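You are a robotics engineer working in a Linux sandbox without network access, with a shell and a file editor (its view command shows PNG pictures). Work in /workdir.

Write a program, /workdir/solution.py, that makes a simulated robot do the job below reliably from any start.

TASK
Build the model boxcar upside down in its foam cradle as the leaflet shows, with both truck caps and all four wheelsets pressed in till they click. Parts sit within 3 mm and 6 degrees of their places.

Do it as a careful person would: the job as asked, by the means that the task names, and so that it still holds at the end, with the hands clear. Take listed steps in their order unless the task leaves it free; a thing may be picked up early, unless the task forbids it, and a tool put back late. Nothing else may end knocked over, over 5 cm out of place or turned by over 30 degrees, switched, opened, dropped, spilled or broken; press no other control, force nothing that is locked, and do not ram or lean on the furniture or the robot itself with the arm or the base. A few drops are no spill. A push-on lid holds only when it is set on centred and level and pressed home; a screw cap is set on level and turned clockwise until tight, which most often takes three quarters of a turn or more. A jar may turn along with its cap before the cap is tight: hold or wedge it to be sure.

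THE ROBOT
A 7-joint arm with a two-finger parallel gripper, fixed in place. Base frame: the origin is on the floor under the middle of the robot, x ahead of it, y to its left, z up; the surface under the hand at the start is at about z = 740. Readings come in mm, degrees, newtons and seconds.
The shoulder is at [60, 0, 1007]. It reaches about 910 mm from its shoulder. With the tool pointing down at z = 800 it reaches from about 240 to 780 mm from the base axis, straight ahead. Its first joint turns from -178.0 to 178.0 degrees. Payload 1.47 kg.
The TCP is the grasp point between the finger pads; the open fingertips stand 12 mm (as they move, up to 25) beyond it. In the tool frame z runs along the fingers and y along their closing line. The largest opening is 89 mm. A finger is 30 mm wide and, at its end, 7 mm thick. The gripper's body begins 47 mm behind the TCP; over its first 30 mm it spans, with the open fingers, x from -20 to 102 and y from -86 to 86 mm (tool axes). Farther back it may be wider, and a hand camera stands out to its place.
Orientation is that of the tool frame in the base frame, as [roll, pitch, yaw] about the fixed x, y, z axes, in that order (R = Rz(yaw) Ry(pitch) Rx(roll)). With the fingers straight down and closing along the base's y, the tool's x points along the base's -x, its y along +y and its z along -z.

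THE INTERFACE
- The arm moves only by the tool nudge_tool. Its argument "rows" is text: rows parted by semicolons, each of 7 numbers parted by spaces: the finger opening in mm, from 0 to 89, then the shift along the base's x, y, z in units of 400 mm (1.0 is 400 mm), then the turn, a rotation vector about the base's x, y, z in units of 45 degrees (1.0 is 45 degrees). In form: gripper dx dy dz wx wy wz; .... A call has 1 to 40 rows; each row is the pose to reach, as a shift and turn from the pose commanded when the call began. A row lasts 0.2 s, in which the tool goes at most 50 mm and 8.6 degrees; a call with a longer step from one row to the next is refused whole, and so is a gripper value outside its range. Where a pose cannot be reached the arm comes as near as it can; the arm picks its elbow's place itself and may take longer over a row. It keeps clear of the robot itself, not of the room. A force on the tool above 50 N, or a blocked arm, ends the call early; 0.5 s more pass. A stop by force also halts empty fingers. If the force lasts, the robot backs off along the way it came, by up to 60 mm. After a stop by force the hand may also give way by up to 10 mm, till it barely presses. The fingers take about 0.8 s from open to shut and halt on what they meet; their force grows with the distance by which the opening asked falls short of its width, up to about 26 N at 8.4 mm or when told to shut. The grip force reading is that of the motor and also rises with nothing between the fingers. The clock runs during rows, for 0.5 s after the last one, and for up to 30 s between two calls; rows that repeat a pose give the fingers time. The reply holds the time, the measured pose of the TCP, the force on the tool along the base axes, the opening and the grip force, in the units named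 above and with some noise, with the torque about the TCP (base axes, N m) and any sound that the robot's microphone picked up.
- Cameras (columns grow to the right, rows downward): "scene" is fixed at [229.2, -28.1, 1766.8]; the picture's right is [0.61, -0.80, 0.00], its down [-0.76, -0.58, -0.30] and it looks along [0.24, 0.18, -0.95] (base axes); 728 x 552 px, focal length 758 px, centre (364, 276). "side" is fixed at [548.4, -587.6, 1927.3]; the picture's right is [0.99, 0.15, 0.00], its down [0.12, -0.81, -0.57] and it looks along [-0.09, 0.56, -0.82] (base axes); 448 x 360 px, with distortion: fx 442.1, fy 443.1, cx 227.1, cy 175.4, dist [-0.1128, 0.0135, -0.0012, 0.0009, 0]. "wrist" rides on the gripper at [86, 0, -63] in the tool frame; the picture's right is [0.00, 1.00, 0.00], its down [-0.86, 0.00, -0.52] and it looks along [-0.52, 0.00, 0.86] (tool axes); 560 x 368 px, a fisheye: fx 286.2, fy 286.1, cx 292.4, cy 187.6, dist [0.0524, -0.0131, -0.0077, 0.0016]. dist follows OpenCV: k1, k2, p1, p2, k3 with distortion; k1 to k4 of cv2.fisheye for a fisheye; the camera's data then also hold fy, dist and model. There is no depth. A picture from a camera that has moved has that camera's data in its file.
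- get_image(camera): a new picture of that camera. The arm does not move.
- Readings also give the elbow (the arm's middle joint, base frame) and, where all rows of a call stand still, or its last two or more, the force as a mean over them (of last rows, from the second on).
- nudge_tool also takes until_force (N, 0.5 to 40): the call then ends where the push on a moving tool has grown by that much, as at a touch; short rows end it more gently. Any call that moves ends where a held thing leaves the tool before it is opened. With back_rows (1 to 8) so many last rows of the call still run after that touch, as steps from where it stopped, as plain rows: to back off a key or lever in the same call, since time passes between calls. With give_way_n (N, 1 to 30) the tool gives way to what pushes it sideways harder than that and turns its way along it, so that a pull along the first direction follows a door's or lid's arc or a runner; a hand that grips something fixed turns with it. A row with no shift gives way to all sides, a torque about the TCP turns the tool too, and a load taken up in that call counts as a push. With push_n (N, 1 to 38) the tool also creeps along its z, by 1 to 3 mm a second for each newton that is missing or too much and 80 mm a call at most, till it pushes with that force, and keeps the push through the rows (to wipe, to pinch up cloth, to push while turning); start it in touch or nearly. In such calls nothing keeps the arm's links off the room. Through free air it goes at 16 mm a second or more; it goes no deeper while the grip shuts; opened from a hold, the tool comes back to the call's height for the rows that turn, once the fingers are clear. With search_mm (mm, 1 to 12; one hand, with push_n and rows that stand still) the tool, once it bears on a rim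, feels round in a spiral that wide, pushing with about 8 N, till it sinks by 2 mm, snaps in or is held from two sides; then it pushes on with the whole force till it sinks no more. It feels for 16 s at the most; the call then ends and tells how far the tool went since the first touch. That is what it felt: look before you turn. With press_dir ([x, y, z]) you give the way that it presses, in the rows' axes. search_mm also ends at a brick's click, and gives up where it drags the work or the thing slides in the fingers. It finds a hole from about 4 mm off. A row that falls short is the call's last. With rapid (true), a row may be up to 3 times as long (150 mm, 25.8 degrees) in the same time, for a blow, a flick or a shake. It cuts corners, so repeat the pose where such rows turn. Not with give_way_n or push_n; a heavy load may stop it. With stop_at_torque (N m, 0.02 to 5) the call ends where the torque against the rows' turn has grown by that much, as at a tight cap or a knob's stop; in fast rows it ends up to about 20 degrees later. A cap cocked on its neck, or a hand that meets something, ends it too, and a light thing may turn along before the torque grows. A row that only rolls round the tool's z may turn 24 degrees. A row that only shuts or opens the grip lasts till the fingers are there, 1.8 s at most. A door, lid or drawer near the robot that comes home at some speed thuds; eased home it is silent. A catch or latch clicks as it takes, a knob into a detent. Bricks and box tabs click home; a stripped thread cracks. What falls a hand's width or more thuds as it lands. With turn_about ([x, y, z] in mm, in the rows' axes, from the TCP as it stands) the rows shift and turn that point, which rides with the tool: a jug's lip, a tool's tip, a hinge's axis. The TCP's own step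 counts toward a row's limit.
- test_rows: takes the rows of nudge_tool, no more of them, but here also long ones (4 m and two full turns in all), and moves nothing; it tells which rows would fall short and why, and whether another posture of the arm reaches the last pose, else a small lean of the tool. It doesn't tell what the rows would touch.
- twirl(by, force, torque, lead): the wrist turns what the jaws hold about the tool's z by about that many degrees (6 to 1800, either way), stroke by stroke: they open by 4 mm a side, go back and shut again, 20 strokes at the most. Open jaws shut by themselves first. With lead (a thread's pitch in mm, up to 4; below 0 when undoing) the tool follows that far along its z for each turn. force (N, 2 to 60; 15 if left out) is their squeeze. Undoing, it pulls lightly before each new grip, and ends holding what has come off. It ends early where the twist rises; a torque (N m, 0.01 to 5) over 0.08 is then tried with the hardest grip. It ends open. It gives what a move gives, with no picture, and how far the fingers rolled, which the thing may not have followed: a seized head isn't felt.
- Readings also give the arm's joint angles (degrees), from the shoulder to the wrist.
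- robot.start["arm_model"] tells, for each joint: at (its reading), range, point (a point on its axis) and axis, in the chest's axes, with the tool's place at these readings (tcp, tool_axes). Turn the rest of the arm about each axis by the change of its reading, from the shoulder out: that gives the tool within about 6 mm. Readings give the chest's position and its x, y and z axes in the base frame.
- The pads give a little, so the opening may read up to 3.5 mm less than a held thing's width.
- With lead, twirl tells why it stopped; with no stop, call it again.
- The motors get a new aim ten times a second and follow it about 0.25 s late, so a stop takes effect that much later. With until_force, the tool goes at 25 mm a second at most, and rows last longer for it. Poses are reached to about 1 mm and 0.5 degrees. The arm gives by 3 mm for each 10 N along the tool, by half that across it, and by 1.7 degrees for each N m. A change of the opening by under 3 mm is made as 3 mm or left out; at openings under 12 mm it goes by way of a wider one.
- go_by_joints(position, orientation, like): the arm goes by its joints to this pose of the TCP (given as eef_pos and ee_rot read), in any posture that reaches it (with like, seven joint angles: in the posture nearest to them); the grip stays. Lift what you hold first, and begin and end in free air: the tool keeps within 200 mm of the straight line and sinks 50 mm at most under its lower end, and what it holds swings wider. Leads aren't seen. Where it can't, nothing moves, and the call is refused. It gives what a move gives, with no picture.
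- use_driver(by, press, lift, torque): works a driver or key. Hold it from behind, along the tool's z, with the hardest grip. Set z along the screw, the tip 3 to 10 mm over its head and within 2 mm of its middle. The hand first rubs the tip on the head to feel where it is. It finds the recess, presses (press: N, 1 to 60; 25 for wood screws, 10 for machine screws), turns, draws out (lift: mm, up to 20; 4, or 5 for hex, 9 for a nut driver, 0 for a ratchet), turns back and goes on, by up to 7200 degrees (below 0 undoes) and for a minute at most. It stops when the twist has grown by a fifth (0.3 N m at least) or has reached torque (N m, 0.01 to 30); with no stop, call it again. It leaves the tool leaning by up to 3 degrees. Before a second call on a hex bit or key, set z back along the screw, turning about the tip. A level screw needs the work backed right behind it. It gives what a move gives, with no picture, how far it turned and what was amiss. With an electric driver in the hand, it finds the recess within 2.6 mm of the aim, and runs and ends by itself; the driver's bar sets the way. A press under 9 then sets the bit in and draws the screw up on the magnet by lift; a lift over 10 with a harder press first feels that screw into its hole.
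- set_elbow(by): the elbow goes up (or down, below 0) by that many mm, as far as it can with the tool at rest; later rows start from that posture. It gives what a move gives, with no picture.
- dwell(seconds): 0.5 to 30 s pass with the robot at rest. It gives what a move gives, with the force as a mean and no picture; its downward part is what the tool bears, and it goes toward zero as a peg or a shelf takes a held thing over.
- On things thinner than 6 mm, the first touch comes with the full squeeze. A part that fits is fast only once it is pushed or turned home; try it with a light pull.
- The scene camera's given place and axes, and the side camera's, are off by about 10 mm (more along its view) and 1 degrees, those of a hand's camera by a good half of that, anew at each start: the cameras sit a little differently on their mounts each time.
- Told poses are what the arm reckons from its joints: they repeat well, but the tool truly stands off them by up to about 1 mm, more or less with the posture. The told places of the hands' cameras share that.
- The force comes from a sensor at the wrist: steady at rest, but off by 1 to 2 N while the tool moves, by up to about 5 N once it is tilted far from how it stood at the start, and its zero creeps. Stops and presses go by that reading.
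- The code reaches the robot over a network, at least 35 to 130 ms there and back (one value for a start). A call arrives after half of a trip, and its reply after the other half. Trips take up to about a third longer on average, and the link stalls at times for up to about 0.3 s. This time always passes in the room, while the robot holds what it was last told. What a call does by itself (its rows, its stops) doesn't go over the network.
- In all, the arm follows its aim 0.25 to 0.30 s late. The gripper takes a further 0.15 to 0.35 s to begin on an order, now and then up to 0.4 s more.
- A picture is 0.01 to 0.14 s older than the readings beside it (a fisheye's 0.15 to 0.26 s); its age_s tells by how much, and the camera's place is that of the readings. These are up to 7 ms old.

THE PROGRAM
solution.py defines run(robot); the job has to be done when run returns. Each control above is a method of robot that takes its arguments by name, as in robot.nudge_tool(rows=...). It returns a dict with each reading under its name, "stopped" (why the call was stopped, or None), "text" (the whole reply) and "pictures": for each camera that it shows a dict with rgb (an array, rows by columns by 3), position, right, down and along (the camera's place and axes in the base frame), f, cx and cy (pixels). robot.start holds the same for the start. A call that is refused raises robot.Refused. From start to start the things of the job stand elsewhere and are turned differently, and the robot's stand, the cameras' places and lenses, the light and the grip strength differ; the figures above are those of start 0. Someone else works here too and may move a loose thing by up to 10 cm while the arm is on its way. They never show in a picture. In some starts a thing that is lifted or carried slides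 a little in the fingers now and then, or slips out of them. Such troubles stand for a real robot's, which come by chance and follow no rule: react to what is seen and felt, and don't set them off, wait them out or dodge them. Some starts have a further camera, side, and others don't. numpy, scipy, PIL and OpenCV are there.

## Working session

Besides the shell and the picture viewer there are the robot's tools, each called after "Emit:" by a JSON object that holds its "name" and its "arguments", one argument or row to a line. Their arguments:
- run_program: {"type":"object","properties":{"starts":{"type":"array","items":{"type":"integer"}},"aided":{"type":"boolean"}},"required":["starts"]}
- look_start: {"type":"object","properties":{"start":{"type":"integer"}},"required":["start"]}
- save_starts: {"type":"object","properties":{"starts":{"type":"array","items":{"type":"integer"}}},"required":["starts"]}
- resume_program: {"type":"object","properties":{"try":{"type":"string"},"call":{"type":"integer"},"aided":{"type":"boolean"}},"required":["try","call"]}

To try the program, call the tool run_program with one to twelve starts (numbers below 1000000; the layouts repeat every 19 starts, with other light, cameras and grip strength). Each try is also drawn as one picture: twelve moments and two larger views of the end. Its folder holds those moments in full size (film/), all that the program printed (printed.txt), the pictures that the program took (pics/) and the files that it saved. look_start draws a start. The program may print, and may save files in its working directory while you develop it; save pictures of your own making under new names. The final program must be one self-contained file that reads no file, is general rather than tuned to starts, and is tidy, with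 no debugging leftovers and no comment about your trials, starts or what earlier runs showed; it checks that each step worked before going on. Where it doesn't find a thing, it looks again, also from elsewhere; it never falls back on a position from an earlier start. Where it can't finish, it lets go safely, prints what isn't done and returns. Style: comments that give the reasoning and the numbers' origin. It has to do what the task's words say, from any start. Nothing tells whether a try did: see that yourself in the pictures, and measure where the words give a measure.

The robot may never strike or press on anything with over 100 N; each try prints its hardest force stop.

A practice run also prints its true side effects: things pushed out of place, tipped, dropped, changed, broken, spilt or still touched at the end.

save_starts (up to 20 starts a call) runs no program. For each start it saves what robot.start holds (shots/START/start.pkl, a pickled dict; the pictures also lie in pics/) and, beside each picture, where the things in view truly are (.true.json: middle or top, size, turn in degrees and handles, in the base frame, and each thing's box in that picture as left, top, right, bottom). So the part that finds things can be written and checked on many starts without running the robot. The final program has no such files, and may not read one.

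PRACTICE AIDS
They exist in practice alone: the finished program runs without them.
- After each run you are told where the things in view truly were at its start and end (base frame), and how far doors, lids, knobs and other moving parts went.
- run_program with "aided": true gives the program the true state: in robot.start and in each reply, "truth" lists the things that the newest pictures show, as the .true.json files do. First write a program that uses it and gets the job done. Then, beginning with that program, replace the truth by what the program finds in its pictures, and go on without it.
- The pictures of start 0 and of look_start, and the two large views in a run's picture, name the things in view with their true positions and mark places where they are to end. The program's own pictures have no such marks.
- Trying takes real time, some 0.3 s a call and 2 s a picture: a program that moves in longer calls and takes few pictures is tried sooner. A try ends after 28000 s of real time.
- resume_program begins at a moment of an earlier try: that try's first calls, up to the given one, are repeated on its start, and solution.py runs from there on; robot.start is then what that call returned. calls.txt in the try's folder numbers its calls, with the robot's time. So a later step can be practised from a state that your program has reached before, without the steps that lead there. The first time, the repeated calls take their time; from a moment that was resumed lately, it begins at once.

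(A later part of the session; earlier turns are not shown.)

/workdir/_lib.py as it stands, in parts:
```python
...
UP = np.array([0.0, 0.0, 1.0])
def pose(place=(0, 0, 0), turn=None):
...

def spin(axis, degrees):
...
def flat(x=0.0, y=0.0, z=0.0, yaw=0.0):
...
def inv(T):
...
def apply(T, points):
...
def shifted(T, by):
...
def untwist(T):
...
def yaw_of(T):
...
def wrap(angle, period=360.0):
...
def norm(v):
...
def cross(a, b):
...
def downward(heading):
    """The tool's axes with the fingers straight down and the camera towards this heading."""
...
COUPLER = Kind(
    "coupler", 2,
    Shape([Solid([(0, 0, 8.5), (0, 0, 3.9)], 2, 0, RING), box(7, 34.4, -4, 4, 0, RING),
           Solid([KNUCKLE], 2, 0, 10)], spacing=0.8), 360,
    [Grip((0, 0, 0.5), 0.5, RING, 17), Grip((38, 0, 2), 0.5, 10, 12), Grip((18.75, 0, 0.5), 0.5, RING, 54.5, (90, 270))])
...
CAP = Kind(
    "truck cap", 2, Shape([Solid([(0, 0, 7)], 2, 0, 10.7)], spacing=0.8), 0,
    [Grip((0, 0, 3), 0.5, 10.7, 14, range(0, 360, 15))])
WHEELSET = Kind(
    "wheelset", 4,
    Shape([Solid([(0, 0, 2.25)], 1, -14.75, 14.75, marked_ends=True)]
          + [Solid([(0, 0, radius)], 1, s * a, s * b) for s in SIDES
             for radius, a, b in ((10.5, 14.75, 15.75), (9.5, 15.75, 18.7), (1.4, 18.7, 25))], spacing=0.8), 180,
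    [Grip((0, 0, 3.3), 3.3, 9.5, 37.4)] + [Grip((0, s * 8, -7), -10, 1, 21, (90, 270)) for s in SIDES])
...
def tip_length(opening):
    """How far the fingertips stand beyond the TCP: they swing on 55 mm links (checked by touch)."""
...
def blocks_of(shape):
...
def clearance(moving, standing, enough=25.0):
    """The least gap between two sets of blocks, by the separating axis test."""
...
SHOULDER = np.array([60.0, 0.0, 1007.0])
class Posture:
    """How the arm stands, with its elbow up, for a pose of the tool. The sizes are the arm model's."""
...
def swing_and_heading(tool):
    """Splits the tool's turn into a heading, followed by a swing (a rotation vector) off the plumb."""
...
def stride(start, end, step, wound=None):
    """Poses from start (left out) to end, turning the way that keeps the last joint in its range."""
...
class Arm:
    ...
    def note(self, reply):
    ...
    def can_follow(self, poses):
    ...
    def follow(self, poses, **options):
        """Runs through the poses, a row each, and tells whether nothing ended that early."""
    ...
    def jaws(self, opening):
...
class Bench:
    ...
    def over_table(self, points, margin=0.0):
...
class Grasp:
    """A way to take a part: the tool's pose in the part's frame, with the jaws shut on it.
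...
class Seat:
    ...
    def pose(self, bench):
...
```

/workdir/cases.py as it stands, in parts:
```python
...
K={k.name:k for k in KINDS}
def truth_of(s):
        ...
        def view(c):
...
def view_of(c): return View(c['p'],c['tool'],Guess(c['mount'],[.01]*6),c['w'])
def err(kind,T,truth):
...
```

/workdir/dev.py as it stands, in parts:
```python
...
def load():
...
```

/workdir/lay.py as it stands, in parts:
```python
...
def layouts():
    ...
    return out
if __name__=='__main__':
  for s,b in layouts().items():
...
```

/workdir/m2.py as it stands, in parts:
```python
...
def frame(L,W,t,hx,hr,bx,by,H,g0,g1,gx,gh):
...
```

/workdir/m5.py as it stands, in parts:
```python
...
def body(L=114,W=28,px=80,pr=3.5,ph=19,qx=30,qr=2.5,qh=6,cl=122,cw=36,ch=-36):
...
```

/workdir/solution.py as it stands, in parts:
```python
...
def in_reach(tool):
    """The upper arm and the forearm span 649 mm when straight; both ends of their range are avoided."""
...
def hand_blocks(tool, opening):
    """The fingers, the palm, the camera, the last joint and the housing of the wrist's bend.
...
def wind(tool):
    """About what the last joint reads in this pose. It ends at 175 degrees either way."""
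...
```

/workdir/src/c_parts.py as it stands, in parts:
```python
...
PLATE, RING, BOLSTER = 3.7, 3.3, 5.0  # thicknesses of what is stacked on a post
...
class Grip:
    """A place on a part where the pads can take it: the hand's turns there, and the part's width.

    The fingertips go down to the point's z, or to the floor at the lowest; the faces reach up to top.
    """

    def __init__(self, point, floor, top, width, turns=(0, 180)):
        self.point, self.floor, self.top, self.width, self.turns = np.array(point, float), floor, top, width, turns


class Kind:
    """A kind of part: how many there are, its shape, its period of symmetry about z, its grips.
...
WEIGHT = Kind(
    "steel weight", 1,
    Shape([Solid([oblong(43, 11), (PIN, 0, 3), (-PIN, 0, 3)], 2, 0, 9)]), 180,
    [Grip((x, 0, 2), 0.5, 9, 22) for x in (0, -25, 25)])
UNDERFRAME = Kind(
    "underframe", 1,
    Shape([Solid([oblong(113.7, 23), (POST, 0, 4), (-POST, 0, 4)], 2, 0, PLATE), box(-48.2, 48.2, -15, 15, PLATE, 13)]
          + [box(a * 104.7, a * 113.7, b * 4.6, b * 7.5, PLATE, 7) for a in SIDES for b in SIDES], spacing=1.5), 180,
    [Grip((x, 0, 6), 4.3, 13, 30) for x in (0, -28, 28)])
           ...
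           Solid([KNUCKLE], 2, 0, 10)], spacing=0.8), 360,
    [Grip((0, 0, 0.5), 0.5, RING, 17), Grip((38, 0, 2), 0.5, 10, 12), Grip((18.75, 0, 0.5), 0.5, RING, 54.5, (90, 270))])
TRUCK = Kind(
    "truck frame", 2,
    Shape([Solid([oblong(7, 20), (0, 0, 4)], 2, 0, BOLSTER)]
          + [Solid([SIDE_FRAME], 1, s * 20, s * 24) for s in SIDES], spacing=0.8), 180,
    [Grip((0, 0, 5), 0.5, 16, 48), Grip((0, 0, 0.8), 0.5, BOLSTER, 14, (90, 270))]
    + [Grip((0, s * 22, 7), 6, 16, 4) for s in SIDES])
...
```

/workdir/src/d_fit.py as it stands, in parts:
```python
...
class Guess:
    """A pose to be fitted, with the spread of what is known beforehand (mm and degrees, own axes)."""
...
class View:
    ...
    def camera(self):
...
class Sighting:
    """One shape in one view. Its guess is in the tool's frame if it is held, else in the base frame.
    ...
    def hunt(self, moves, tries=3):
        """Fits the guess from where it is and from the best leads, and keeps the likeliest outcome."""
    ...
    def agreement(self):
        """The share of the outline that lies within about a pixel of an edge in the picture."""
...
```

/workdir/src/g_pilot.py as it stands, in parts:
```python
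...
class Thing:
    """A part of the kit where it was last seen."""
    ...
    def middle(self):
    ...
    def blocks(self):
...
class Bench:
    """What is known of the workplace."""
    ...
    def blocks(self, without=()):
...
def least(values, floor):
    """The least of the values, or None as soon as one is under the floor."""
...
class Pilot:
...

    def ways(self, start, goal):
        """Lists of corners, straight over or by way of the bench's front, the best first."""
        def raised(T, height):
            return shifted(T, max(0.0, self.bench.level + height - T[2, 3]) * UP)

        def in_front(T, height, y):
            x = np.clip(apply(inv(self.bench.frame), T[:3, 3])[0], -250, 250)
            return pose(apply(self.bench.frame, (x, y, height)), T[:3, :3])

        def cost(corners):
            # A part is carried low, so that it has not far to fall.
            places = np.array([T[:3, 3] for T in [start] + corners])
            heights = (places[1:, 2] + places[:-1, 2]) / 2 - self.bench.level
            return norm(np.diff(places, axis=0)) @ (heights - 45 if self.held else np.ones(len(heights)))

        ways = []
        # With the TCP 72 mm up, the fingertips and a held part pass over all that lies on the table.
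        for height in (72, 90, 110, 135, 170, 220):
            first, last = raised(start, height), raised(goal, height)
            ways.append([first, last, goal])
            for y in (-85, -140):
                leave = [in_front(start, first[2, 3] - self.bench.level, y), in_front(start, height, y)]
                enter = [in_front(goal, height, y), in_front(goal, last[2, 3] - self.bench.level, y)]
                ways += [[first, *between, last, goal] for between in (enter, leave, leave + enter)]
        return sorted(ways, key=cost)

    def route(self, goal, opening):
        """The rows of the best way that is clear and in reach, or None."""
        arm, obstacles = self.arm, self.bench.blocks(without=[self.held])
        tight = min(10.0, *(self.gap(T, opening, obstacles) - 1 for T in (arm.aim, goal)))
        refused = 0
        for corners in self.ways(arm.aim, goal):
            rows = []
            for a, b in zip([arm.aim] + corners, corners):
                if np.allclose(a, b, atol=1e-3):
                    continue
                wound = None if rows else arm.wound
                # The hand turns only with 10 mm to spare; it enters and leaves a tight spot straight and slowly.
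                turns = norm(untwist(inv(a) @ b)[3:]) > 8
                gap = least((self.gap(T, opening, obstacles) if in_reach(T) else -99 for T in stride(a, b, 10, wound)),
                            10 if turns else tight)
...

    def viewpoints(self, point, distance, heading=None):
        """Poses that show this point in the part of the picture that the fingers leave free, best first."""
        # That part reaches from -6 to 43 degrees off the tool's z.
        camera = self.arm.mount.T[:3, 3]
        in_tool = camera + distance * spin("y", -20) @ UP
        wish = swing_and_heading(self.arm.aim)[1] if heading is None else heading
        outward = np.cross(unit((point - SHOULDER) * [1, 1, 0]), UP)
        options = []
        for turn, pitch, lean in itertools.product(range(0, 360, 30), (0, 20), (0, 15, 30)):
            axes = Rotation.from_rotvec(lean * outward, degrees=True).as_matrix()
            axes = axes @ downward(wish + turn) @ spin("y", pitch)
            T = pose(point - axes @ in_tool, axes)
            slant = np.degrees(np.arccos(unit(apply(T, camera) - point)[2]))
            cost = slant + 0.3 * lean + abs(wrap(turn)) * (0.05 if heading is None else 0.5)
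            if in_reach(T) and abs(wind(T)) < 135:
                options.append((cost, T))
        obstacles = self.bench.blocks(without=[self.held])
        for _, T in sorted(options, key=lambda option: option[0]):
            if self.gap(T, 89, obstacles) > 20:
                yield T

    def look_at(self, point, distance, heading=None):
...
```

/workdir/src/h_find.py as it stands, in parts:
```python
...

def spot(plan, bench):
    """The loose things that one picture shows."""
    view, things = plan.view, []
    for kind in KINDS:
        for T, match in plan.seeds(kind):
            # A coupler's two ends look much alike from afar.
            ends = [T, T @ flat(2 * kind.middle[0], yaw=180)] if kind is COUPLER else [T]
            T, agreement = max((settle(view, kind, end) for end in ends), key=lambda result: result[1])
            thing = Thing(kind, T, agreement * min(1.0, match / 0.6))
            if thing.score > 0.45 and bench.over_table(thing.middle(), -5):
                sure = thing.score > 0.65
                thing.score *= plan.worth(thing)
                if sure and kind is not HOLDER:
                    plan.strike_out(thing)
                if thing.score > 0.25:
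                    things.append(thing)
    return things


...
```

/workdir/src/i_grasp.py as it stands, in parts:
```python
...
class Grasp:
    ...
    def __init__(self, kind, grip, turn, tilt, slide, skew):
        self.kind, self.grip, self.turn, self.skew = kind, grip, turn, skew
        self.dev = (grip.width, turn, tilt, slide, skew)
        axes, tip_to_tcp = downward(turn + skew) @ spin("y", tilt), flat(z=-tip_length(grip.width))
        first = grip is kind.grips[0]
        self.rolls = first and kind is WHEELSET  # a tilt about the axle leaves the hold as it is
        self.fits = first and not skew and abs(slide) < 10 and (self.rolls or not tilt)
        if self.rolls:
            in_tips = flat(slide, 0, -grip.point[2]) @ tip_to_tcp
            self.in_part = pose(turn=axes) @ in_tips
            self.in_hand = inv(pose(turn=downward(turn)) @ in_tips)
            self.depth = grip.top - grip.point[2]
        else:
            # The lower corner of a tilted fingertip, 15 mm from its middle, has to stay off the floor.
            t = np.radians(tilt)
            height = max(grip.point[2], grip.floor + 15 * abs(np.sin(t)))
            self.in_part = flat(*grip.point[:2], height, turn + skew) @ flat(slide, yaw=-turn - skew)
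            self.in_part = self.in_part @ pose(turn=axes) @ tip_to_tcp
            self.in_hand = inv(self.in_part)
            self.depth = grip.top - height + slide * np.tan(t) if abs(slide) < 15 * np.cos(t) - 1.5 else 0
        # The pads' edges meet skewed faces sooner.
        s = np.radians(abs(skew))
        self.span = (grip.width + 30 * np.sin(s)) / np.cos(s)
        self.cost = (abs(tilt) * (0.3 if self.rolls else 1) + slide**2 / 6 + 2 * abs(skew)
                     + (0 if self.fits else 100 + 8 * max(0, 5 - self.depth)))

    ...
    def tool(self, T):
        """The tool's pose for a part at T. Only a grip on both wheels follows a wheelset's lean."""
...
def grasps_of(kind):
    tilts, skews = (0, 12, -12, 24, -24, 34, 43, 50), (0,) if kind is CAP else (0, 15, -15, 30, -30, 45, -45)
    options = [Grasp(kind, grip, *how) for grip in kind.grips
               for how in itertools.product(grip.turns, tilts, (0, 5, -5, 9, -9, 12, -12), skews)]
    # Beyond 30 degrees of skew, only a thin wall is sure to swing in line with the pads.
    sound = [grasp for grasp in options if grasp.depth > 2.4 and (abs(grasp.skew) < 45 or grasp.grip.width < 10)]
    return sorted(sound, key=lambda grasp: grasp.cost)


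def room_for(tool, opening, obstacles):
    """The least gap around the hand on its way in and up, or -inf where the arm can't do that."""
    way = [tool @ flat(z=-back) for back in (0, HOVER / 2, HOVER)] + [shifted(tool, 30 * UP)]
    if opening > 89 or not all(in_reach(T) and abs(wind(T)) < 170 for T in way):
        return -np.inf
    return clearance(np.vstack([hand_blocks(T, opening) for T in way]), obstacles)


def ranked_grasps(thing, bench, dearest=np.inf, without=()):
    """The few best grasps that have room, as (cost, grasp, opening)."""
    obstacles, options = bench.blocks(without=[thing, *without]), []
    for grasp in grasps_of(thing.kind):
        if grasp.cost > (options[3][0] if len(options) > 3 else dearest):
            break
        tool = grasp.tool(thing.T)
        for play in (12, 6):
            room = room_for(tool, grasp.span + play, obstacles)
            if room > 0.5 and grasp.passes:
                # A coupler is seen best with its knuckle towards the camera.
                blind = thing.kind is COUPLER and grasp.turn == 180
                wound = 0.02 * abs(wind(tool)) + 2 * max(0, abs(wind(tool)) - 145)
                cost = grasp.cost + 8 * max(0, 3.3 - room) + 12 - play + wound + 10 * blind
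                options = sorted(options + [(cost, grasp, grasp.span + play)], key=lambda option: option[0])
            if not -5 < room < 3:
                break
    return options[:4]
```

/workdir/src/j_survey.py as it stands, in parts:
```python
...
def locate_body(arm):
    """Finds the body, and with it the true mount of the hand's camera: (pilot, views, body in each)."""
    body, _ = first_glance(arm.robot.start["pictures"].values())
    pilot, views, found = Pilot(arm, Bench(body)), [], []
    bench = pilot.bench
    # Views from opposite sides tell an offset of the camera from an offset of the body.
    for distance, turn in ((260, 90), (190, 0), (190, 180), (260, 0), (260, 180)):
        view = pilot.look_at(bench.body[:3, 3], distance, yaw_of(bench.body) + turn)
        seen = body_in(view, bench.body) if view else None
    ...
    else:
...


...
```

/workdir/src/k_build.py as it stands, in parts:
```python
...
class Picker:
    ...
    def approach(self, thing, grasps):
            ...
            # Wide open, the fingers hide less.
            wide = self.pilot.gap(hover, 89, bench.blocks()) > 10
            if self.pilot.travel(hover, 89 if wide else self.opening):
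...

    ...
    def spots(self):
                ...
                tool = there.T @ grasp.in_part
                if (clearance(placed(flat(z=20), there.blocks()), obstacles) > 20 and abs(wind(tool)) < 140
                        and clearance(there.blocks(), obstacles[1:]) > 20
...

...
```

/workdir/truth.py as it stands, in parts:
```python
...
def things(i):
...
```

```bash
cd /workdir; cat > t_hand.py <<'E'
from cases import *
C=[c for c in pickle.load(open('v/cases.pkl','rb')) if c['type']=='hand']; R={}; t0=time.time(); last=None
for c in C:
    k=K[c['kind']]; v=view_of(c); w,turn,tilt,slide,skew=c['grasp']
    grip=[g for g in k.grips if g.width==w][0]; g=Grasp(k,grip,turn,tilt,slide,skew); nominal=g.in_hand@flat(yaw=turn*(k is CAP))
    swing=5 if k is COUPLER else .3
    guess=Guess(nominal,[4,.4,1,.3,.3 if k is WHEELSET else 1,swing]); s=Sighting(v,k.shape,guess,held=True)
    s.hunt([flat(x,0,z,yaw) for x in np.arange(-8,8.1,.5) for z in (0,-1.5,-3,-4.5) for yaw in (np.linspace(-10,10,7) if k is COUPLER else [0])],4)
    e=untwist(inv(nominal)@guess.T); a=s.agreement(); 
    t=err(k,c['T']@flat(yaw=0),nominal) if c['T'] is not None else np.full(6,np.nan)
    if k is CAP and c['T'] is not None: t=np.r_[apply(inv(nominal),c['T'][:3,3]),0,0,0]
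    R.setdefault(k.name,[]).append((*e[[0,1,2,4]],e[0]-t[0],a))
    if abs(e[0]-t[0])>2 or abs(e[2])>1.3 or abs(e[4])>1.5 or a<.5: print(c['run'],c['call'],k.name,e[[0,1,2,4]],'true x %.1f'%t[0],round(a,2))
for k,r in R.items(): r=np.array(r); print(k,len(r),np.nanmean(r,0),np.nanstd(r,0))
print(time.time()-t0)
E
python t_hand.py
```

```text
012_start38 289 wheelset [-1.32  0.71 -0.82  0.  ] true x 1.9 0.69
012_start38 292 wheelset [-3.3   0.31 -3.15  0.  ] true x 1.9 0.62
012_start38 295 wheelset [-1.53  0.59 -1.23 -0.  ] true x 1.9 0.66
012_start38 374 wheelset [-1.33  0.48 -1.17 -0.  ] true x 1.3 0.67
012_start40 46 steel weight [-3.18  0.11  0.91  0.22] true x 2.5 0.85
012_start40 49 steel weight [-3.22  0.12  0.96  0.28] true x 2.5 0.87
012_start43 155 coupler [ 0.93  0.1   0.76 -0.77] true x -13.4 0.89
012_start43 158 coupler [ 0.98  0.02  0.77 -0.92] true x -13.4 0.88
012_start43 161 coupler [ 1.14  0.1   0.99 -0.91] true x -13.4 0.88
012_start43 164 coupler [ 1.12  0.07  0.92 -0.92] true x -13.4 0.9
012_start43 241 truck cap [-2.76 -0.1  -1.41  0.34] true x -0.0 0.84
012_start53 70 underframe [ 7.21 -0.09 -0.22  0.23] true x 23.5 0.58
012_start53 73 underframe [ 7.76 -0.06 -0.29  0.3 ] true x 23.5 0.58
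012_start53 76 underframe [ 8.48 -0.07 -0.18  0.2 ] true x 23.5 0.58
012_start53 79 underframe [ 7.97 -0.07 -0.24  0.28] true x 23.5 0.55
012_start53 84 underframe [ 7.91 -0.11 -0.31  0.24] true x 23.5 0.56
012_start53 87 underframe [ 6.39 -0.08 -0.17  0.14] true x 23.5 0.56
012_start53 90 underframe [ 8.1  -0.05 -0.31  0.34] true x 23.5 0.57
012_start53 93 underframe [ 7.09 -0.06 -0.25  0.21] true x 23.5 0.57
012_start53 98 underframe [-0.1  -0.07 -0.04  0.34] true x 23.5 0.52
012_start53 101 underframe [ 3.75 -0.1  -0.05  0.38] true x 23.5 0.57
012_start53 104 underframe [ 8.03 -0.08 -0.31  0.43] true x 23.5 0.58
012_start53 107 underframe [ 7.9  -0.1  -0.22  0.37] true x 23.5 0.58
012_start53 113 underframe [ 8.38 -0.08 -0.17  0.47] true x 23.5 0.56
012_start53 116 underframe [ 0.47 -0.07 -0.34  0.6 ] true x 23.5 0.56
012_start53 119 underframe [ 0.03 -0.08 -0.16  0.39] true x 23.5 0.57
012_start53 122 underframe [ 0.46 -0.08 -0.26  0.44] true x 23.5 0.56
012_start53 147 underframe [ 0.77 -0.12 -0.21  0.08] true x -12.8 0.8
012_start53 150 underframe [ 0.7  -0.13 -0.15  0.09] true x -12.8 0.79
012_start53 153 underframe [ 0.71 -0.11 -0.22  0.08] true x -12.8 0.79
012_start53 156 underframe [ 0.69 -0.11 -0.2   0.09] true x -12.8 0.8
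012_start53 361 truck frame [-0.57 -0.02 -0.04 -0.45] true x 10.6 0.83
012_start53 364 truck frame [-0.5  -0.    0.04 -0.47] true x 10.6 0.84
015_start58 63 steel weight [ 3.86  0.26  1.97 -0.19] true x nan 0.85
015_start58 66 steel weight [ 3.82  0.25  1.98 -0.35] true x nan 0.85
015_start58 69 steel weight [ 3.75  0.25  1.93 -0.33] true x nan 0.84
015_start58 91 underframe [ 1.23  0.25 -0.68 -0.31] true x -1.0 0.77
015_start58 94 underframe [ 1.    0.29 -0.92 -0.25] true x -1.0 0.75
015_start58 97 underframe [ 1.11  0.28 -0.67 -0.35] true x -1.0 0.72
015_start58 375 wheelset [-0.68  0.15 -1.48  0.  ] true x 0.9 0.66
015_start58 378 wheelset [-1.27  0.19 -2.76  0.  ] true x 0.9 0.62
015_start58 409 wheelset [0.76 0.16 0.42 0.  ] true x -2.1 0.64
015_start58 412 wheelset [0.48 0.14 0.31 0.  ] true x -2.1 0.61
015_start58 415 wheelset [ 0.47  0.2   0.39 -0.  ] true x -2.1 0.62
015_start58 463 wheelset [-0.33 -0.26 -1.56 -0.  ] true x nan 0.58
015_start58 466 wheelset [ 0.44 -0.15 -1.55  0.  ] true x nan 0.59
015_start58 469 wheelset [ 0.36 -0.2  -1.61  0.  ] true x nan 0.63
015_start61 79 underframe [ 6.7   0.78  0.06 -0.76] true x -11.2 0.69
015_start61 82 underframe [ 6.76  0.71 -0.05 -0.8 ] true x -11.2 0.73
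015_start61 85 underframe [ 6.45  0.81  0.36 -0.66] true x -11.2 0.73
015_start61 88 underframe [ 6.54  0.78  0.2  -0.72] true x -11.2 0.72
015_start61 93 underframe [ 6.43  0.79  0.34 -0.67] true x -11.2 0.72
015_start61 96 underframe [ 6.79  0.72 -0.06 -0.82] true x -11.2 0.71
015_start61 99 underframe [ 6.53  0.78  0.17 -0.75] true x -11.2 0.73
015_start61 102 underframe [ 6.45  0.81  0.38 -0.65] true x -11.2 0.73
015_start65 47 steel weight [ 1.43  0.2   0.73 -0.12] true x -1.5 0.82
015_start65 50 steel weight [ 1.39  0.2   0.69 -0.24] true x -1.5 0.87
015_start66 46 steel weight [ 4.13 -0.1   1.74 -0.4 ] true x 4.3 0.86
015_start66 49 steel weight [ 3.99 -0.11  1.63 -0.47] true x 4.3 0.86
015_start66 52 steel weight [ 4.09 -0.13  1.7  -0.49] true x 4.3 0.86
015_start66 55 steel weight [ 4.05 -0.12  1.64 -0.45] true x 4.3 0.85
015_start67 47 steel weight [-0.86 -0.62  1.03 -0.01] true x 1.2 0.92
015_start67 50 steel weight [-0.87 -0.61  0.99 -0.07] true x 1.2 0.91
015_start67 193 truck cap [-3.61 -0.53 -2.42  0.28] true x -1.1 0.9
015_start67 297 wheelset [-2.06 -0.48 -1.17  0.  ] true x 0.5 0.75
015_start67 300 wheelset [-1.79 -0.4  -0.79  0.  ] true x 0.5 0.72
015_start67 303 wheelset [-1.83 -0.48 -0.74  0.  ] true x 0.5 0.75
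015_start67 375 wheelset [-1.82 -0.18 -2.56  0.  ] true x 0.9 0.72
015_start68 218 truck cap [-3.19 -0.2  -2.89 -0.02] true x -0.5 0.82
015_start68 322 wheelset [-2.82 -0.1  -1.92 -0.  ] true x -0.7 0.74
015_start68 325 wheelset [-2.98 -0.11 -2.31  0.  ] true x -0.7 0.72
015_start69 264 truck cap [-2.14 -0.15 -1.74  0.03] true x 1.1 0.8
015_start69 410 wheelset [ 5.96 -0.4  -3.27  0.  ] true x nan 0.71
015_start69 413 wheelset [ 4.29 -0.14 -1.85  0.  ] true x nan 0.7
015_start69 444 wheelset [-2.66 -0.26 -1.97 -0.  ] true x -0.0 0.8
015_start69 447 wheelset [-2.12 -0.31 -1.56  0.  ] true x -0.0 0.75
015_start70 262 truck cap [-3.07 -0.3  -2.06 -0.01] true x -0.3 0.75
015_start71 96 underframe [-0.27 -0.89 -4.43 -0.15] true x 0.5 0.74
015_start71 99 underframe [-0.41 -0.94 -4.7  -0.04] true x 0.5 0.74
015_start71 102 underframe [-0.38 -0.93 -4.72 -0.04] true x 0.5 0.73
015_start71 105 underframe [ 0.19 -0.79 -3.42 -0.65] true x 0.5 0.68
015_start71 110 underframe [-0.35 -0.93 -4.72 -0.06] true x 0.5 0.72
015_start71 113 underframe [-0.51 -0.91 -4.79 -0.07] true x 0.5 0.74
015_start71 116 underframe [-0.42 -0.85 -5.04  0.1 ] true x 0.5 0.74
015_start71 226 truck frame [-0.2   0.83 -1.4   0.16] true x -0.3 0.76
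015_start71 229 truck frame [-0.09  0.79 -1.49  0.03] true x -0.3 0.76
015_start71 233 truck frame [-0.18  0.84 -1.43  0.17] true x -0.3 0.77
015_start71 236 truck frame [-0.19  0.81 -1.4   0.15] true x -0.3 0.76
015_start71 296 truck cap [-7.44 -0.24 -4.99 -0.11] true x 0.4 0.76
015_start71 299 truck cap [-7.33 -0.21 -4.82 -0.28] true x 0.4 0.79
015_start71 302 truck cap [-7.74 -0.2  -5.21 -0.17] true x 0.4 0.82
015_start71 306 truck cap [-6.01 -0.3  -3.57 -0.07] true x 0.4 0.75
015_start71 309 truck cap [-7.67 -0.22 -4.99 -0.15] true x 0.4 0.86
015_start71 312 truck cap [-7.36 -0.26 -4.68 -0.2 ] true x 0.4 0.84
015_start71 315 truck cap [-7.63 -0.25 -4.96 -0.16] true x 0.4 0.86
015_start71 371 wheelset [-3.21  0.01 -4.75 -0.  ] true x 1.1 0.64
015_start71 374 wheelset [-3.15 -0.03 -4.79  0.  ] true x 1.1 0.67
015_start71 377 wheelset [-0.44 -0.49 -1.39 -0.  ] true x 1.1 0.65
015_start71 413 wheelset [ 0.34  0.66 -0.87  0.  ] true x 3.0 0.59
015_start71 416 wheelset [ 1.15  0.66 -3.34 -0.  ] true x 3.0 0.68
015_start71 446 wheelset [-4.93 -0.19 -4.09  0.  ] true x -0.0 0.61
015_start71 449 wheelset [-4.72 -0.28 -3.81  0.  ] true x -0.0 0.59
015_start71 452 wheelset [-5.46 -0.12 -4.65  0.  ] true x -0.0 0.63
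steel weight 46 [ 0.87 -0.1   0.86 -0.04 -0.6   0.87] [2.07 0.46 0.5  0.26 1.71 0.03]
underframe 65 [ 2.17 -0.07 -0.52 -0.08 -1.75  0.7 ] [ 3.37  0.46  1.44  0.35 11.75  0.08]
coupler 62 [ 0.66 -0.06  0.41 -0.72  1.13  0.87] [0.67 0.45 0.46 0.26 4.27 0.1 ]
truck frame 43 [-0.28 -0.1   0.38 -0.19 -0.55  0.8 ] [0.59 0.47 0.7  0.3  2.73 0.03]
truck cap 53 [-1.99 -0.13 -0.97  0.15 -2.09  0.83] [2.24 0.36 1.63 0.17 2.57 0.05]
wheelset 70 [-1.03 -0.03 -1.22 -0.   -1.62  0.69] [1.66 0.36 1.18 0.   1.71 0.06]
56.5158007144928
```

```bash
cd /workdir; python - <<'E'
p='src/h_find.py'; s=open(p).read()
s=s.replace('''def spot(''','''def fit_in_hand(view, kind, planned):
    """The sighting of a held part. The pads set its middle, roll and heading; along them it may have slid."""
    small, reach = kind in (CAP, WHEELSET), max(8, kind.high[0] // 4)
    guess = Guess(planned, [4, 0.4, 0.3 if small else 1, 0.3, 0.3 if small else 1, 2 if kind is COUPLER else 0.3])
    sighting = Sighting(view, kind.shape, guess, held=True)
    sighting.hunt([flat(x, 0, z) for x in np.arange(-reach, reach + 0.1, 0.5) for z in (0, -2, -4)[:1 if small else 3]], 4)
    # The picture doesn't tell how far away a small part is. A grasp is right to within 2 mm along
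    # the pads, so a part that seems further along than that has slid down instead.
    along = (inv(planned) @ guess.T)[0, 3]
    if small and along > 2.5:
        eye = apply(inv(guess.T), view.mount.T[:3, 3])
        guess.T = guess.prior = guess.T @ pose(eye * (0.5 - along) / eye[0])
    return sighting


def spot(''')
open(p,'w').write(s)
E
cat > t_hand.py <<'E'
from cases import *
C=[c for c in pickle.load(open('v/cases.pkl','rb')) if c['type']=='hand']; R={}; t0=time.time(); last=None
for c in C:
    k=K[c['kind']]; v=view_of(c); w,turn,tilt,slide,skew=c['grasp']
    grip=[g for g in k.grips if g.width==w][0]; g=Grasp(k,grip,turn,tilt,slide,skew); nominal=g.in_hand@flat(yaw=turn*(k is CAP))
    s=fit_in_hand(v,k,nominal); guess=s.guess
    e=untwist(inv(nominal)@guess.T); a=s.agreement(); 
    t=err(k,c['T']@flat(yaw=0),nominal) if c['T'] is not None else np.full(6,np.nan)
    if k is CAP and c['T'] is not None: t=np.r_[apply(inv(nominal),c['T'][:3,3]),0,0,0]
    if c['T'] is not None: t=np.r_[apply(inv(nominal),c['T'][:3,3]),0,0,0]
    R.setdefault(k.name,[]).append((*e[[0,1,2,4]],e[0]-t[0],a))
    key=(c['run'],k.name,round(e[0]/2),round(e[2]/2))
    if (abs(e[0]-t[0])>2 or abs(e[2])>1.3 or abs(e[4])>1.5 or a<.5) and key!=last: print(c['run'][4:],c['call'],k.name[-7:],e[[0,2,4]].round(1),'true x %.1f'%t[0],round(a,2)); last=key
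for k,r in R.items(): r=np.array(r); print(k,len(r),np.nanmedian(r,0),np.nanmedian(abs(r-np.nanmedian(r,0)),0))
print(time.time()-t0)
E
python t_hand.py
```

```text
start38 159 k frame [1.3 1.  0.3] true x -0.9 0.82
start38 162 k frame [1.6 0.6 0.2] true x -0.9 0.8
start38 289 heelset [-0.6 -0.   0. ] true x 1.9 0.71
start43 155 coupler [ 0.9  0.8 -0.8] true x -13.4 0.89
start43 161 coupler [ 1.1  1.  -0.9] true x -13.4 0.89
start53 147 erframe [ 0.8 -0.2  0.1] true x -12.8 0.8
start53 361 k frame [-0.6 -0.  -0.4] true x -10.6 0.83
start58 63  weight [ 3.9  2.  -0.2] true x nan 0.85
start66 46  weight [ 4.5  1.9 -0.3] true x 4.3 0.81
start69 193 coupler [-1.9 -1.6 -2.3] true x nan 0.63
start69 363 heelset [-0.6 -0.2  0. ] true x 2.2 0.78
start69 410 heelset [ 0.5  2.2 -0. ] true x nan 0.73
start71 96 erframe [-0.3 -4.4 -0.2] true x 0.5 0.74
start71 116 erframe [-0.4 -5.   0.1] true x 0.5 0.74
start71 226 k frame [-0.2 -1.4  0.2] true x -0.3 0.76
start71 299 uck cap [-3.6 -0.1 -0. ] true x 0.4 0.77
start71 306 uck cap [-0.   0.1  0. ] true x 0.4 0.41
start71 309 uck cap [-3.7 -0.1  0. ] true x 0.4 0.8
start71 312 uck cap [ 0.5 -3.8  0. ] true x 0.4 0.53
start71 315 uck cap [-3.8 -0.   0. ] true x 0.4 0.75
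start71 483 heelset [-1.  -0.1 -0. ] true x 1.3 0.68
start71 486 heelset [-0.8 -0.1 -0. ] true x 1.3 0.7
steel weight 46 [ 0.1   0.03  0.94 -0.06 -0.6   0.87] [0.53 0.27 0.27 0.11 0.5  0.02]
underframe 65 [ 0.71 -0.11 -0.45 -0.   -0.04  0.76] [1.16 0.24 0.3  0.14 0.76 0.02]
coupler 62 [ 0.61  0.01  0.43 -0.71 -0.06  0.91] [0.45 0.28 0.37 0.21 0.46 0.02]
truck frame 43 [-0.21 -0.12  0.51 -0.24 -0.03  0.81] [0.21 0.28 0.45 0.22 0.54 0.02]
truck cap 53 [-0.94 -0.14 -0.03  0.02 -0.95  0.82] [0.41 0.21 0.06 0.01 0.56 0.03]
wheelset 70 [-0.53 -0.1  -0.14 -0.   -1.14  0.7 ] [0.72 0.26 0.09 0.   0.47 0.04]
54.22880983352661
```

```bash
cd /workdir; python - <<'E'
p='src/h_find.py'; s=open(p).read()
s=s.replace('''    # The picture doesn't tell how far away a small part is. A grasp is right to within 2 mm along
    # the pads, so a part that seems further along than that has slid down instead.
    along = (inv(planned) @ guess.T)[0, 3]
    if small and along > 2.5:
        eye = apply(inv(guess.T), view.mount.T[:3, 3])
        guess.T = guess.prior = guess.T @ pose(eye * (0.5 - along) / eye[0])
''','''    # The picture doesn't tell how far away a small part is. A grasp is right to within 2 mm along
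    # the pads, so a part that seems further off than that has slid up or down instead.
    along = (inv(planned) @ guess.T)[0, 3]
    if small and abs(along) > 2.5:
        eye = apply(inv(guess.T), view.mount.T[:3, 3])
        guess.T = guess.prior = guess.T @ pose(eye * -along / eye[0])
''')
open(p,'w').write(s)
E
grep -h " check " runs/01[25]*/dev.txt | python -c "
import sys,re,numpy as np
R={}
for l in sys.stdin:
    k=l.split('check ')[1].split(' slack')[0].split(' at')[0]; v=[float(x) for x in re.findall(r'-?\d+\.?\d*',l[l.rindex('['):])]
    R.setdefault(k,[]).append(v)
np.set_printoptions(precision=2,suppress=True,linewidth=150)
for k,r in R.items():
    r=np.array(r); print(k,len(r),'med',np.median(r,0),'max',abs(r[:,:6]).max(0),'agree',np.sort(r[:,6])[:4])
"; grep -h " press " runs/01[25]*/dev.txt | sed 's/^[0-9]* press //; s/ at the [a-z]* end//' | awk '{printf "%s; ", $0}' | sed 's/truck //g; s/wheelset/w/g' | cut -c1-2200
```

```text
steel weight 14 med [-0.18  0.17  0.84  0.02  0.25  0.05  0.93] max [0.68 0.41 1.72 0.33 0.71 0.27] agree [0.89 0.89 0.89 0.9 ]
underframe 13 med [ 0.35  0.12 -0.51  0.37  0.2   0.03  0.86] max [0.67 0.35 0.88 0.81 0.29 0.28] agree [0.83 0.83 0.84 0.84]
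coupler 23 med [ 0.21  0.    1.09 -0.16 -0.46 -0.07  0.89] max [0.72 0.33 2.31 0.68 1.5  0.77] agree [0.25 0.28 0.54 0.66]
truck frame 19 med [ 0.23  0.01  0.62 -0.04 -0.21 -0.02  0.8 ] max [0.95 0.91 1.67 1.87 1.17 7.12] agree [0.44 0.67 0.73 0.74]
truck cap 21 med [ 0.12  0.19  1.27 -0.06  0.28  0.    0.94] max [0.39 0.56 1.91 0.22 0.36 0.  ] agree [0.85 0.9  0.91 0.92]
wheelset 25 med [-0.16 -0.07  0.33 -0.33  0.    0.19  0.69] max [0.87 0.65 2.89 1.45 0.02 1.82] agree [0.51 0.63 0.64 0.65]
cap 2.1 9.5 ['snap'] 0.6; cap 2.0 9.5 ['snap'] 0.7; w -0.1 15.5 ['snap'] -2.0; w 0.2 14.0 ['snap'] -1.3; w 0.2 15.5 ['snap'] -1.6; w -0.0 14.0 ['snap'] -1.6; cap 1.9 8.0 ['snap'] 0.8; cap 1.9 9.5 ['snap'] 0.4; cap 1.8 27.5 [] 1.3; cap 1.9 27.5 [] 1.3; cap 1.9 27.5 [] 1.3; cap 2.1 27.5 [] 1.6; cap 1.8 27.5 [] 1.5; cap 1.7 9.5 ['snap'] 0.5; cap 1.8 8.0 ['snap'] 1.7; w -0.3 15.5 ['snap'] -2.1; w -0.1 15.5 ['snap'] -2.0; w -1.4 15.5 ['snap'] -3.7; w -1.3 15.5 ['snap'] -3.2; cap 1.6 8.0 ['snap'] 1.4; cap 1.7 9.5 ['snap'] 0.3; w -1.7 15.5 ['snap'] -3.9; w -1.4 15.5 ['snap'] -3.3; w -0.4 15.5 ['snap'] -2.3; w -0.1 15.5 ['snap'] -1.9; cap 1.7 9.5 ['snap'] 0.2; cap 1.8 9.5 ['snap'] 0.4; w -0.5 15.5 ['snap'] -2.5; w -0.4 15.5 ['snap'] -2.1; w -0.1 15.5 ['snap'] -2.0; w 0.2 14.0 ['snap'] -1.7; cap 1.9 8.0 ['snap'] 0.6; cap 1.9 11.0 ['snap'] 0.3; w -0.3 14.0 ['snap'] -2.0; w -0.1 15.5 ['snap'] -1.9; w -0.2 15.5 ['snap'] -2.1; w -0.0 14.0 ['snap'] -1.6; cap 1.9 9.5 ['snap'] 0.4; cap 0.7 8.0 ['snap'] 0.5; cap 2.2 8.0 ['snap'] 0.7; cap 2.2 8.0 ['snap'] 0.9; w 0.0 14.0 ['snap'] -2.1; w 0.2 14.0 ['snap'] -1.6; w -0.0 15.5 ['snap'] -1.6; w 0.3 15.5 ['snap'] -1.8; 
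```

```bash
cd /workdir; python - <<'E'
p='src/g_pilot.py'; s=open(p).read()
a=s.index('    def ways('); b=s.index('    def viewpoints(')
s=s[:a]+'''    def ways(self, start, goal):
        """Lists of corners, straight over or by way of the bench's front, the best first."""
        def raised(T, height):
            return shifted(T, max(0.0, self.bench.level + height - T[2, 3]) * UP)

        def plumb(T):
            """The tool swung upright under the wrist."""
            return pose((T[:3, 3] - 247 * T[:3, 2]) * [1, 1, 0] + T[2, 3] * UP, downward(swing_and_heading(T)[1]))

        def in_front(T, height, y):
            x = np.clip(apply(inv(self.bench.frame), T[:3, 3])[0], -250, 250)
            return pose(apply(self.bench.frame, (x, y, height)), plumb(T)[:3, :3])

        def cost(corners):
            # A part is carried low, so that it has not far to fall.
            places = np.array([T[:3, 3] for T in [start] + corners])
            heights = (places[1:, 2] + places[:-1, 2]) / 2 - self.bench.level
            return norm(np.diff(places, axis=0)) @ (heights - 45 if self.held else np.ones(len(heights)))

        ways = []
        # With the TCP 72 mm up, the fingertips and a held part pass over all that lies on the table.
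        for height in (72, 90, 110, 135, 170, 220):
            first, last = raised(start, height), raised(goal, height)
            ways += [[first, last, goal], [first, plumb(first), plumb(last), last, goal]]
            for y in (-85, -140):
                leave = [in_front(start, first[2, 3] - self.bench.level, y), in_front(start, height, y)]
                enter = [in_front(goal, height, y), in_front(goal, last[2, 3] - self.bench.level, y)]
                ways += [[first, *between, last, goal] for between in (enter, leave, leave + enter)]
        return sorted(ways, key=cost)

    def route(self, goal, opening):
        """The rows of the best way that is clear and in reach, or None."""
        arm, obstacles = self.arm, self.bench.blocks(without=[self.held])
        ends = Posture(arm.aim), Posture(goal)
        tight = min(10.0, *(self.gap(posture, opening, obstacles) - 1 for posture in ends))
        refused = 0
        for corners in self.ways(arm.aim, goal):
            rows = []
            for a, b in zip([arm.aim] + corners, corners):
                if np.allclose(a, b, atol=1e-3):
                    continue
                wound = None if rows else arm.wound
                # The hand turns only with 10 mm to spare; it enters and leaves a tight spot straight and slowly.
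                turns = norm(untwist(inv(a) @ b)[3:]) > 8
                gap = least((self.gap(posture, opening, obstacles) if posture.sound or not ends[0].sound else -99
                             for posture in map(Posture, stride(a, b, 10, wound))), 10 if turns else tight)
                if gap is None:
                    break
                rows += stride(a, b, 32 if gap >= 10 else 14, wound) + [b]  # the repeat keeps the corner from being cut
            else:
                if not rows or arm.can_follow(rows):
                    return rows + [goal]
                refused += 1
                if refused == 3:
                    break
        return None

    def travel(self, goal, opening=None):
        """Goes there by a clear way, if there is one, and tells whether it arrived."""
        arm = self.arm
        for _ in range(3):
            self.raise_elbow()
            rows = self.route(goal, arm.width if opening is None else min(opening, arm.width))
            if rows is None:
                return False
            if opening is not None and opening < arm.opening:
                arm.jaws(opening)
            if arm.follow(rows):
                if opening is not None and opening != arm.opening:
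                    arm.jaws(opening)
                return True
            # The robot tells of a lost part up to a call late, which is no reason to stay.
            if self.held or "left the tool" not in str(arm.stopped):
                break
        return False

    def raise_elbow(self):
        """The arm lets its elbow drift sideways, but ways are planned for an elbow that is up."""
        if abs(cross(UP, Posture(self.arm.tool).outward) @ (self.arm.elbow - SHOULDER)) > 45:
            self.arm.note(self.arm.robot.set_elbow(by=100))

    def leave_shelving(self):
        """The hand may start among the shelves, behind their front post. It swings out round that."""
        poses = [self.arm.aim]
        while True:
            x, y, _ = apply(inv(self.bench.frame), poses[-1][:3, 3])
            if x > -250:
                break
            way = cross(Posture(poses[-1]).outward, UP) if y > -150 and x < -320 else self.bench.frame[:3, 0]
            poses.append(shifted(poses[-1], 15 * way))
        self.arm.follow(poses[1:])

'''+s[b:]
s=s.replace('''            if in_reach(T) and abs(wind(T)) < 135:
                options.append((cost, T))
        obstacles = self.bench.blocks(without=[self.held])
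        for _, T in sorted(options, key=lambda option: option[0]):
            if self.gap(T, 89, obstacles) > 20:
                yield T
''','''            options.append((cost, Posture(T)))
        obstacles = self.bench.blocks(without=[self.held])
        for _, posture in sorted(options, key=lambda option: option[0]):
            if posture.sound and abs(posture.wind) < 135 and self.gap(posture, 89, obstacles) > 20:
                yield posture.tool
''')
open(p,'w').write(s)

p='src/j_survey.py'; s=open(p).read()
s=s.replace('''    bench = pilot.bench
    # Views from opposite''','''    bench = pilot.bench
    pilot.leave_shelving()
    # Views from opposite''')
open(p,'w').write(s)

p='src/i_grasp.py'; s=open(p).read()
s=s.replace('''    if opening > 89 or not all(in_reach(T) and abs(wind(T)) < 170 for T in way):
        return -np.inf
    return clearance(np.vstack([hand_blocks(T, opening) for T in way]), obstacles)
''','''    moving = []
    for posture in map(Posture, way):
        if opening > 89 or not posture.sound or abs(posture.wind) > 168:
            return -np.inf
        moving.append(posture.blocks(opening))
    return clearance(np.vstack(moving), obstacles)
''')
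s=s.replace('''                # A coupler is seen best with its knuckle towards the camera.
                blind = thing.kind is COUPLER and grasp.turn == 180
                wound = 0.02 * abs(wind(tool)) + 2 * max(0, abs(wind(tool)) - 145)
                cost = grasp.cost + 8 * max(0, 3.3 - room) + 12 - play + wound + 10 * blind
''','''                wind = abs(Posture(tool).wind)
                cost = grasp.cost + 8 * max(0, 3.3 - room) + 12 - play + 0.02 * wind + 2 * max(0, wind - 145)
''')
s=s.replace('''            self.in_hand = inv(self.in_part)
''','''            self.in_hand = inv(self.in_part) @ flat(yaw=turn * (kind is CAP))  # x runs along the pads
''')
s=s.replace('''    options = [Grasp(kind, grip, *how) for grip in kind.grips
               for how in itertools.product(grip.turns, tilts, (0, 5, -5, 9, -9, 12, -12), skews)]
''','''    ways = list(itertools.product(tilts, (0, 5, -5, 9, -9, 12, -12), skews))
    options = [Grasp(kind, grip, turn, *how) for grip in kind.grips for turn in grip.turns
               for how in (ways[:1] if grip.exact else ways)]
''')
open(p,'w').write(s)

p='src/c_parts.py'; s=open(p).read()
s=s.replace('''    The fingertips go down to the point's z, or to the floor at the lowest; the faces reach up to top.
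    """

    def __init__(self, point, floor, top, width, turns=(0, 180)):
        self.point, self.floor, self.top, self.width, self.turns = np.array(point, float), floor, top, width, turns
''','''    The fingertips go down to the point's z, or to the floor at the lowest; the faces reach up to top.
    An exact grip allows of no tilt and no shift.
    """

    def __init__(self, point, floor, top, width, turns=(0, 180), exact=False):
        self.point, self.floor, self.top, self.width = np.array(point, float), floor, top, width
        self.turns, self.exact = turns, exact
''')
s=s.replace('''    [Grip((0, 0, 0.5), 0.5, RING, 17), Grip((38, 0, 2), 0.5, 10, 12), Grip((18.75, 0, 0.5), 0.5, RING, 54.5, (90, 270))])''',
'''    # The knuckle is three times as tall as the ring. The pads end just short of the underframe's ribs.
    [Grip((50.5, 0, 0.8), 0.5, 10, 12, (180,), exact=True), Grip((38, 0, 1), 0.5, 10, 12),
     Grip((0, 0, 0.5), 0.5, RING, 17), Grip((18.75, 0, 0.5), 0.5, RING, 54.5, (90, 270))])''')
open(p,'w').write(s)
p='src/k_build.py'; s=open(p).read()
s=s.replace("abs(wind(tool)) < 140","abs(Posture(tool).wind) < 140").replace("self.pilot.gap(hover, 89","self.pilot.gap(Posture(hover), 89")
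open(p,'w').write(s)
E
cat > t_grasp.py <<'E'
from lay import *
def why(t,b):
    obs=b.blocks(without=[t]); best=[]
    for g in grasps_of(t.kind):
        best.append((room_for(g.tool(t.T),g.span+6,obs),g))
    r,g=max(best,key=lambda x:x[0]); tool=g.tool(t.T)
    H=Posture(tool).blocks(g.span+6)
    C=np.array([[clearance(H[i:i+1],obs[j:j+1]) for j in range(len(obs))] for i in range(len(H))])
    i,j=np.unravel_index(C.argmin(),C.shape)
    return 'NONE %s %s yaw %d r %d room %.1f hand %d obst %d'%(t.kind.name,apply(inv(b.frame),t.middle())[:2].round(),wrap(yaw_of(t.T)-yaw_of(b.frame)),norm((t.middle()-SHOULDER)[:2]),r,i,j)
def full():
    from cases import truth_of
    ref=pickle.load(open('v/ref.pkl','rb')); B=layouts(); out={}
    for s in range(19):
        b=Bench(ref[s][0]); b.leaflet=[x.leaflet for k,x in B.items() if k%19==s and x.leaflet is not None][0]; b.things=truth_of(s); out[s]=b
    return out
if __name__=='__main__':
  for s,b in full().items():
    out=[];t0=time.time(); n=len(b.things)
    for kind in (WEIGHT,UNDERFRAME,COUPLER,TRUCK,CAP,WHEELSET):
        while any(t.kind is kind and not t.fitted for t in b.things):
            R=[(ranked_grasps(t,b),t) for t in b.things if t.kind is kind and not t.fitted]
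            G,t=min(R,key=lambda x:x[0][0][0] if x[0] else 1e9)
            if not G: out.append(why(t,b))
            elif G[0][0]>25:
                g=G[0][1]; out.append('%s %s o%d c%d'%(t.kind.name[-7:],str(g).replace('turn ','').replace('tilt ','t').replace('slide ','s').replace('skew ','k'),G[0][2]-g.span,G[0][0]))
            b.things.remove(t)
        for T in {WEIGHT:[flat()],UNDERFRAME:[flat()],TRUCK:[flat(80,0,7),flat(-80,0,7)],COUPLER:[flat(80,0,3.7),flat(-80,0,3.7,180)]}.get(kind,[]): b.things.append(Thing(kind,b.body@T,fitted=True))
    print(s,n,round(time.time()-t0,1),'; '.join(out))
E
python t_grasp.py
```

```text
0 13 4.9 coupler w12 180 t0 s0 k0 o12 c34; coupler w12 0 t0 s0 k0 o12 c100; k frame w4 0 t0 s0 k0 o12 c100; uck cap w14 180 t0 s9 k0 o12 c57
1 12 2.0  weight w22 180 t12 s0 k0 o12 c112; uck cap w14 30 t-12 s0 k0 o12 c114; heelset w37.4 0 t0 s0 k0 o12 c44
2 12 0.8 k frame w4 180 t-12 s0 k0 o12 c113; k frame w4 0 t-12 s0 k0 o12 c113
3 12 5.9 NONE steel weight [-250.   89.] yaw -64 r 650 room -1.1 hand 5 obst 12; coupler w17 180 t0 s0 k0 o12 c122; k frame w4 180 t0 s0 k0 o12 c101; heelset w21 270 t24 s0 k0 o12 c125; heelset w21 90 t43 s5 k0 o12 c153; heelset w37.4 0 t34 s0 k-30 o12 c174
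4 12 2.2 k frame w4 0 t0 s-5 k0 o12 c105; heelset w21 90 t-12 s0 k-30 o12 c174
5 12 1.0 
6 12 2.6  weight w22 0 t0 s-5 k0 o12 c43; coupler w54.5 270 t0 s0 k-15 o12 c178
7 15 2.4 coupler w12 180 t0 s0 k0 o12 c45; k frame w4 180 t24 s5 k15 o12 c158
8 12 4.5 coupler w12 180 t0 s0 k0 o12 c25; NONE coupler [-150.   10.] yaw -87 r 458 room -2.6 hand 7 obst 12; k frame w48 0 t0 s9 k0 o12 c33
9 12 3.0 coupler w12 0 t0 s0 k0 o12 c100; coupler w12 0 t0 s0 k0 o12 c100; k frame w48 180 t0 s0 k0 o12 c34; uck cap w14 75 t-12 s9 k0 o12 c127; heelset w21 270 t0 s0 k0 o12 c101; heelset w37.4 0 t-24 s0 k-15 o12 c139
10 12 0.8 heelset w21 90 t12 s0 k0 o12 c112; heelset w21 270 t34 s5 k0 o12 c138
11 12 0.9 k frame w4 180 t-24 s-5 k-15 o12 c160; heelset w37.4 0 t43 s0 k15 o12 c144
12 16 5.1 erframe w30 0 t-24 s-5 k-30 o12 c201; coupler w12 0 t-12 s0 k0 o12 c112
13 12 2.5 coupler w54.5 90 t0 s12 k0 o12 c189; k frame w4 0 t0 s0 k0 o12 c101; uck cap w14 345 t-12 s0 k0 o12 c114
14 12 2.2  weight w22 0 t12 s-9 k-30 o6 c215; coupler w12 180 t0 s0 k0 o12 c34; k frame w4 0 t12 s0 k0 o12 c112; heelset w37.4 180 t0 s0 k0 o12 c38
15 12 0.8 k frame w48 180 t0 s0 k0 o12 c30; k frame w4 180 t0 s0 k0 o12 c100
16 12 2.9 coupler w12 180 t0 s0 k0 o12 c51; coupler w12 180 t-24 s0 k30 o12 c217; k frame w4 180 t43 s5 k-30 o11 c213; heelset w21 90 t12 s0 k0 o12 c113
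17 12 1.9 k frame w4 0 t0 s9 k0 o12 c114; heelset w21 90 t12 s0 k0 o12 c112; heelset w21 270 t-12 s0 k15 o12 c144
18 12 1.9 coupler w12 180 t0 s0 k0 o6 c27; k frame w4 180 t12 s0 k0 o12 c112; uck cap w14 150 t0 s0 k0 o12 c26
```

```bash
cd /workdir; python - <<'E'
p='src/i_grasp.py'; s=open(p).read()
s=s.rstrip('\n')+'''


def drags(thing, bench):
    """Ways to pull a part to open ground with the shut fingertips on its top: (tool, shift), the best first."""
    kind, obstacles = thing.kind, bench.blocks(without=[thing])
    beside, pulls = obstacles[1:], []  # all but the table
    snug = min(1.0, clearance(thing.blocks(), beside) - 0.5)
    for heading, length in itertools.product(range(0, 360, 15), (30, 50, 75)):
        shift = length * spin("z", heading)[:, 0]
        way = [Thing(kind, shifted(thing.T, t * shift)) for t in np.linspace(0.1, 1, 10)]
        gap = least((clearance(there.blocks(), beside, 70) for there in way), snug)
        if gap is not None and bench.over_table(way[-1].middle(), 25):
            reach = norm((way[-1].middle() - SHOULDER)[:2])
            pulls.append((clearance(way[-1].blocks(), beside, 70) - 0.3 * length - max(0, reach - 620), shift))
    tops = [middle + t * max(halves[:2], key=norm) + halves[2] for middle, *halves in blocks_of(kind.shape)
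            for t in (0, -0.7, 0.7) if (middle + halves[2])[2] > kind.high[2] - 0.1]
    for tilts in ((0, 12, -12), (24, 34)):
        for _, shift in sorted(pulls, key=lambda pull: -pull[0])[:12]:
            for tilt, top, heading in itertools.product(tilts, tops, range(0, 360, 20)):
                # A tilted fingertip bears with its lower edge.
                tool = pose(apply(thing.T, top), downward(heading) @ spin("y", tilt))
                tool = tool @ flat(14 * np.sign(tilt), 0, -tip_length(0))
                if least((room_for(shifted(tool, t * shift), 0, obstacles) for t in (0, 1, 0.5)), 2):
                    yield tool, shift


'''
open(p,'w').write(s)
E
cat > v/a.py <<'E'
import sys; sys.path.insert(0,'/workdir')
from t_grasp import *
B=full()
for s,kind,at in ((3,WEIGHT,(-250,89)),(8,COUPLER,(-150,10))):
    b=B[s]; t=min([t for t in b.things if t.kind is kind],key=lambda t:norm(apply(inv(b.frame),t.middle())[:2]-at)); t0=time.time()
    for tool,shift in itertools.islice(drags(t,b),1):
        L=inv(b.frame)@tool; print(L[:3,3],L[:3,2],L[:3,0],shift@b.frame[:3,:3],time.time()-t0, Posture(tool).blocks(0)[0][0][2]-740, (Posture(tool).blocks(0)[0][0]-abs(Posture(tool).blocks(0)[0][1:]).sum(0))[2]-740)
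        t.T=shifted(t.T,shift); print([(round(c),str(g)) for c,g,o in ranked_grasps(t,b)[:1]])
print(downward(0)@spin('y',30)@np.array([1,0,0]))
E
python v/a.py
```

```text
[-233.48   69.84   35.33] [ 0.09  0.19 -0.98] [-0.41 -0.89 -0.21] [-53.03 -53.03   0.  ] 0.3923051357269287 20.214092078052886 8.29208830918219
[(0, 'w22 turn 180 tilt 0 slide 0 skew 0')]
[-148.78  -11.52   34.46] [ 0.  0. -1.] [-0.97  0.26  0.  ] [ -7.76 -28.98   0.  ] 0.12298417091369629 19.0 10.0
[(0, 'w12 turn 180 tilt 0 slide 0 skew 0')]
[0.87 0.   0.5 ]
```

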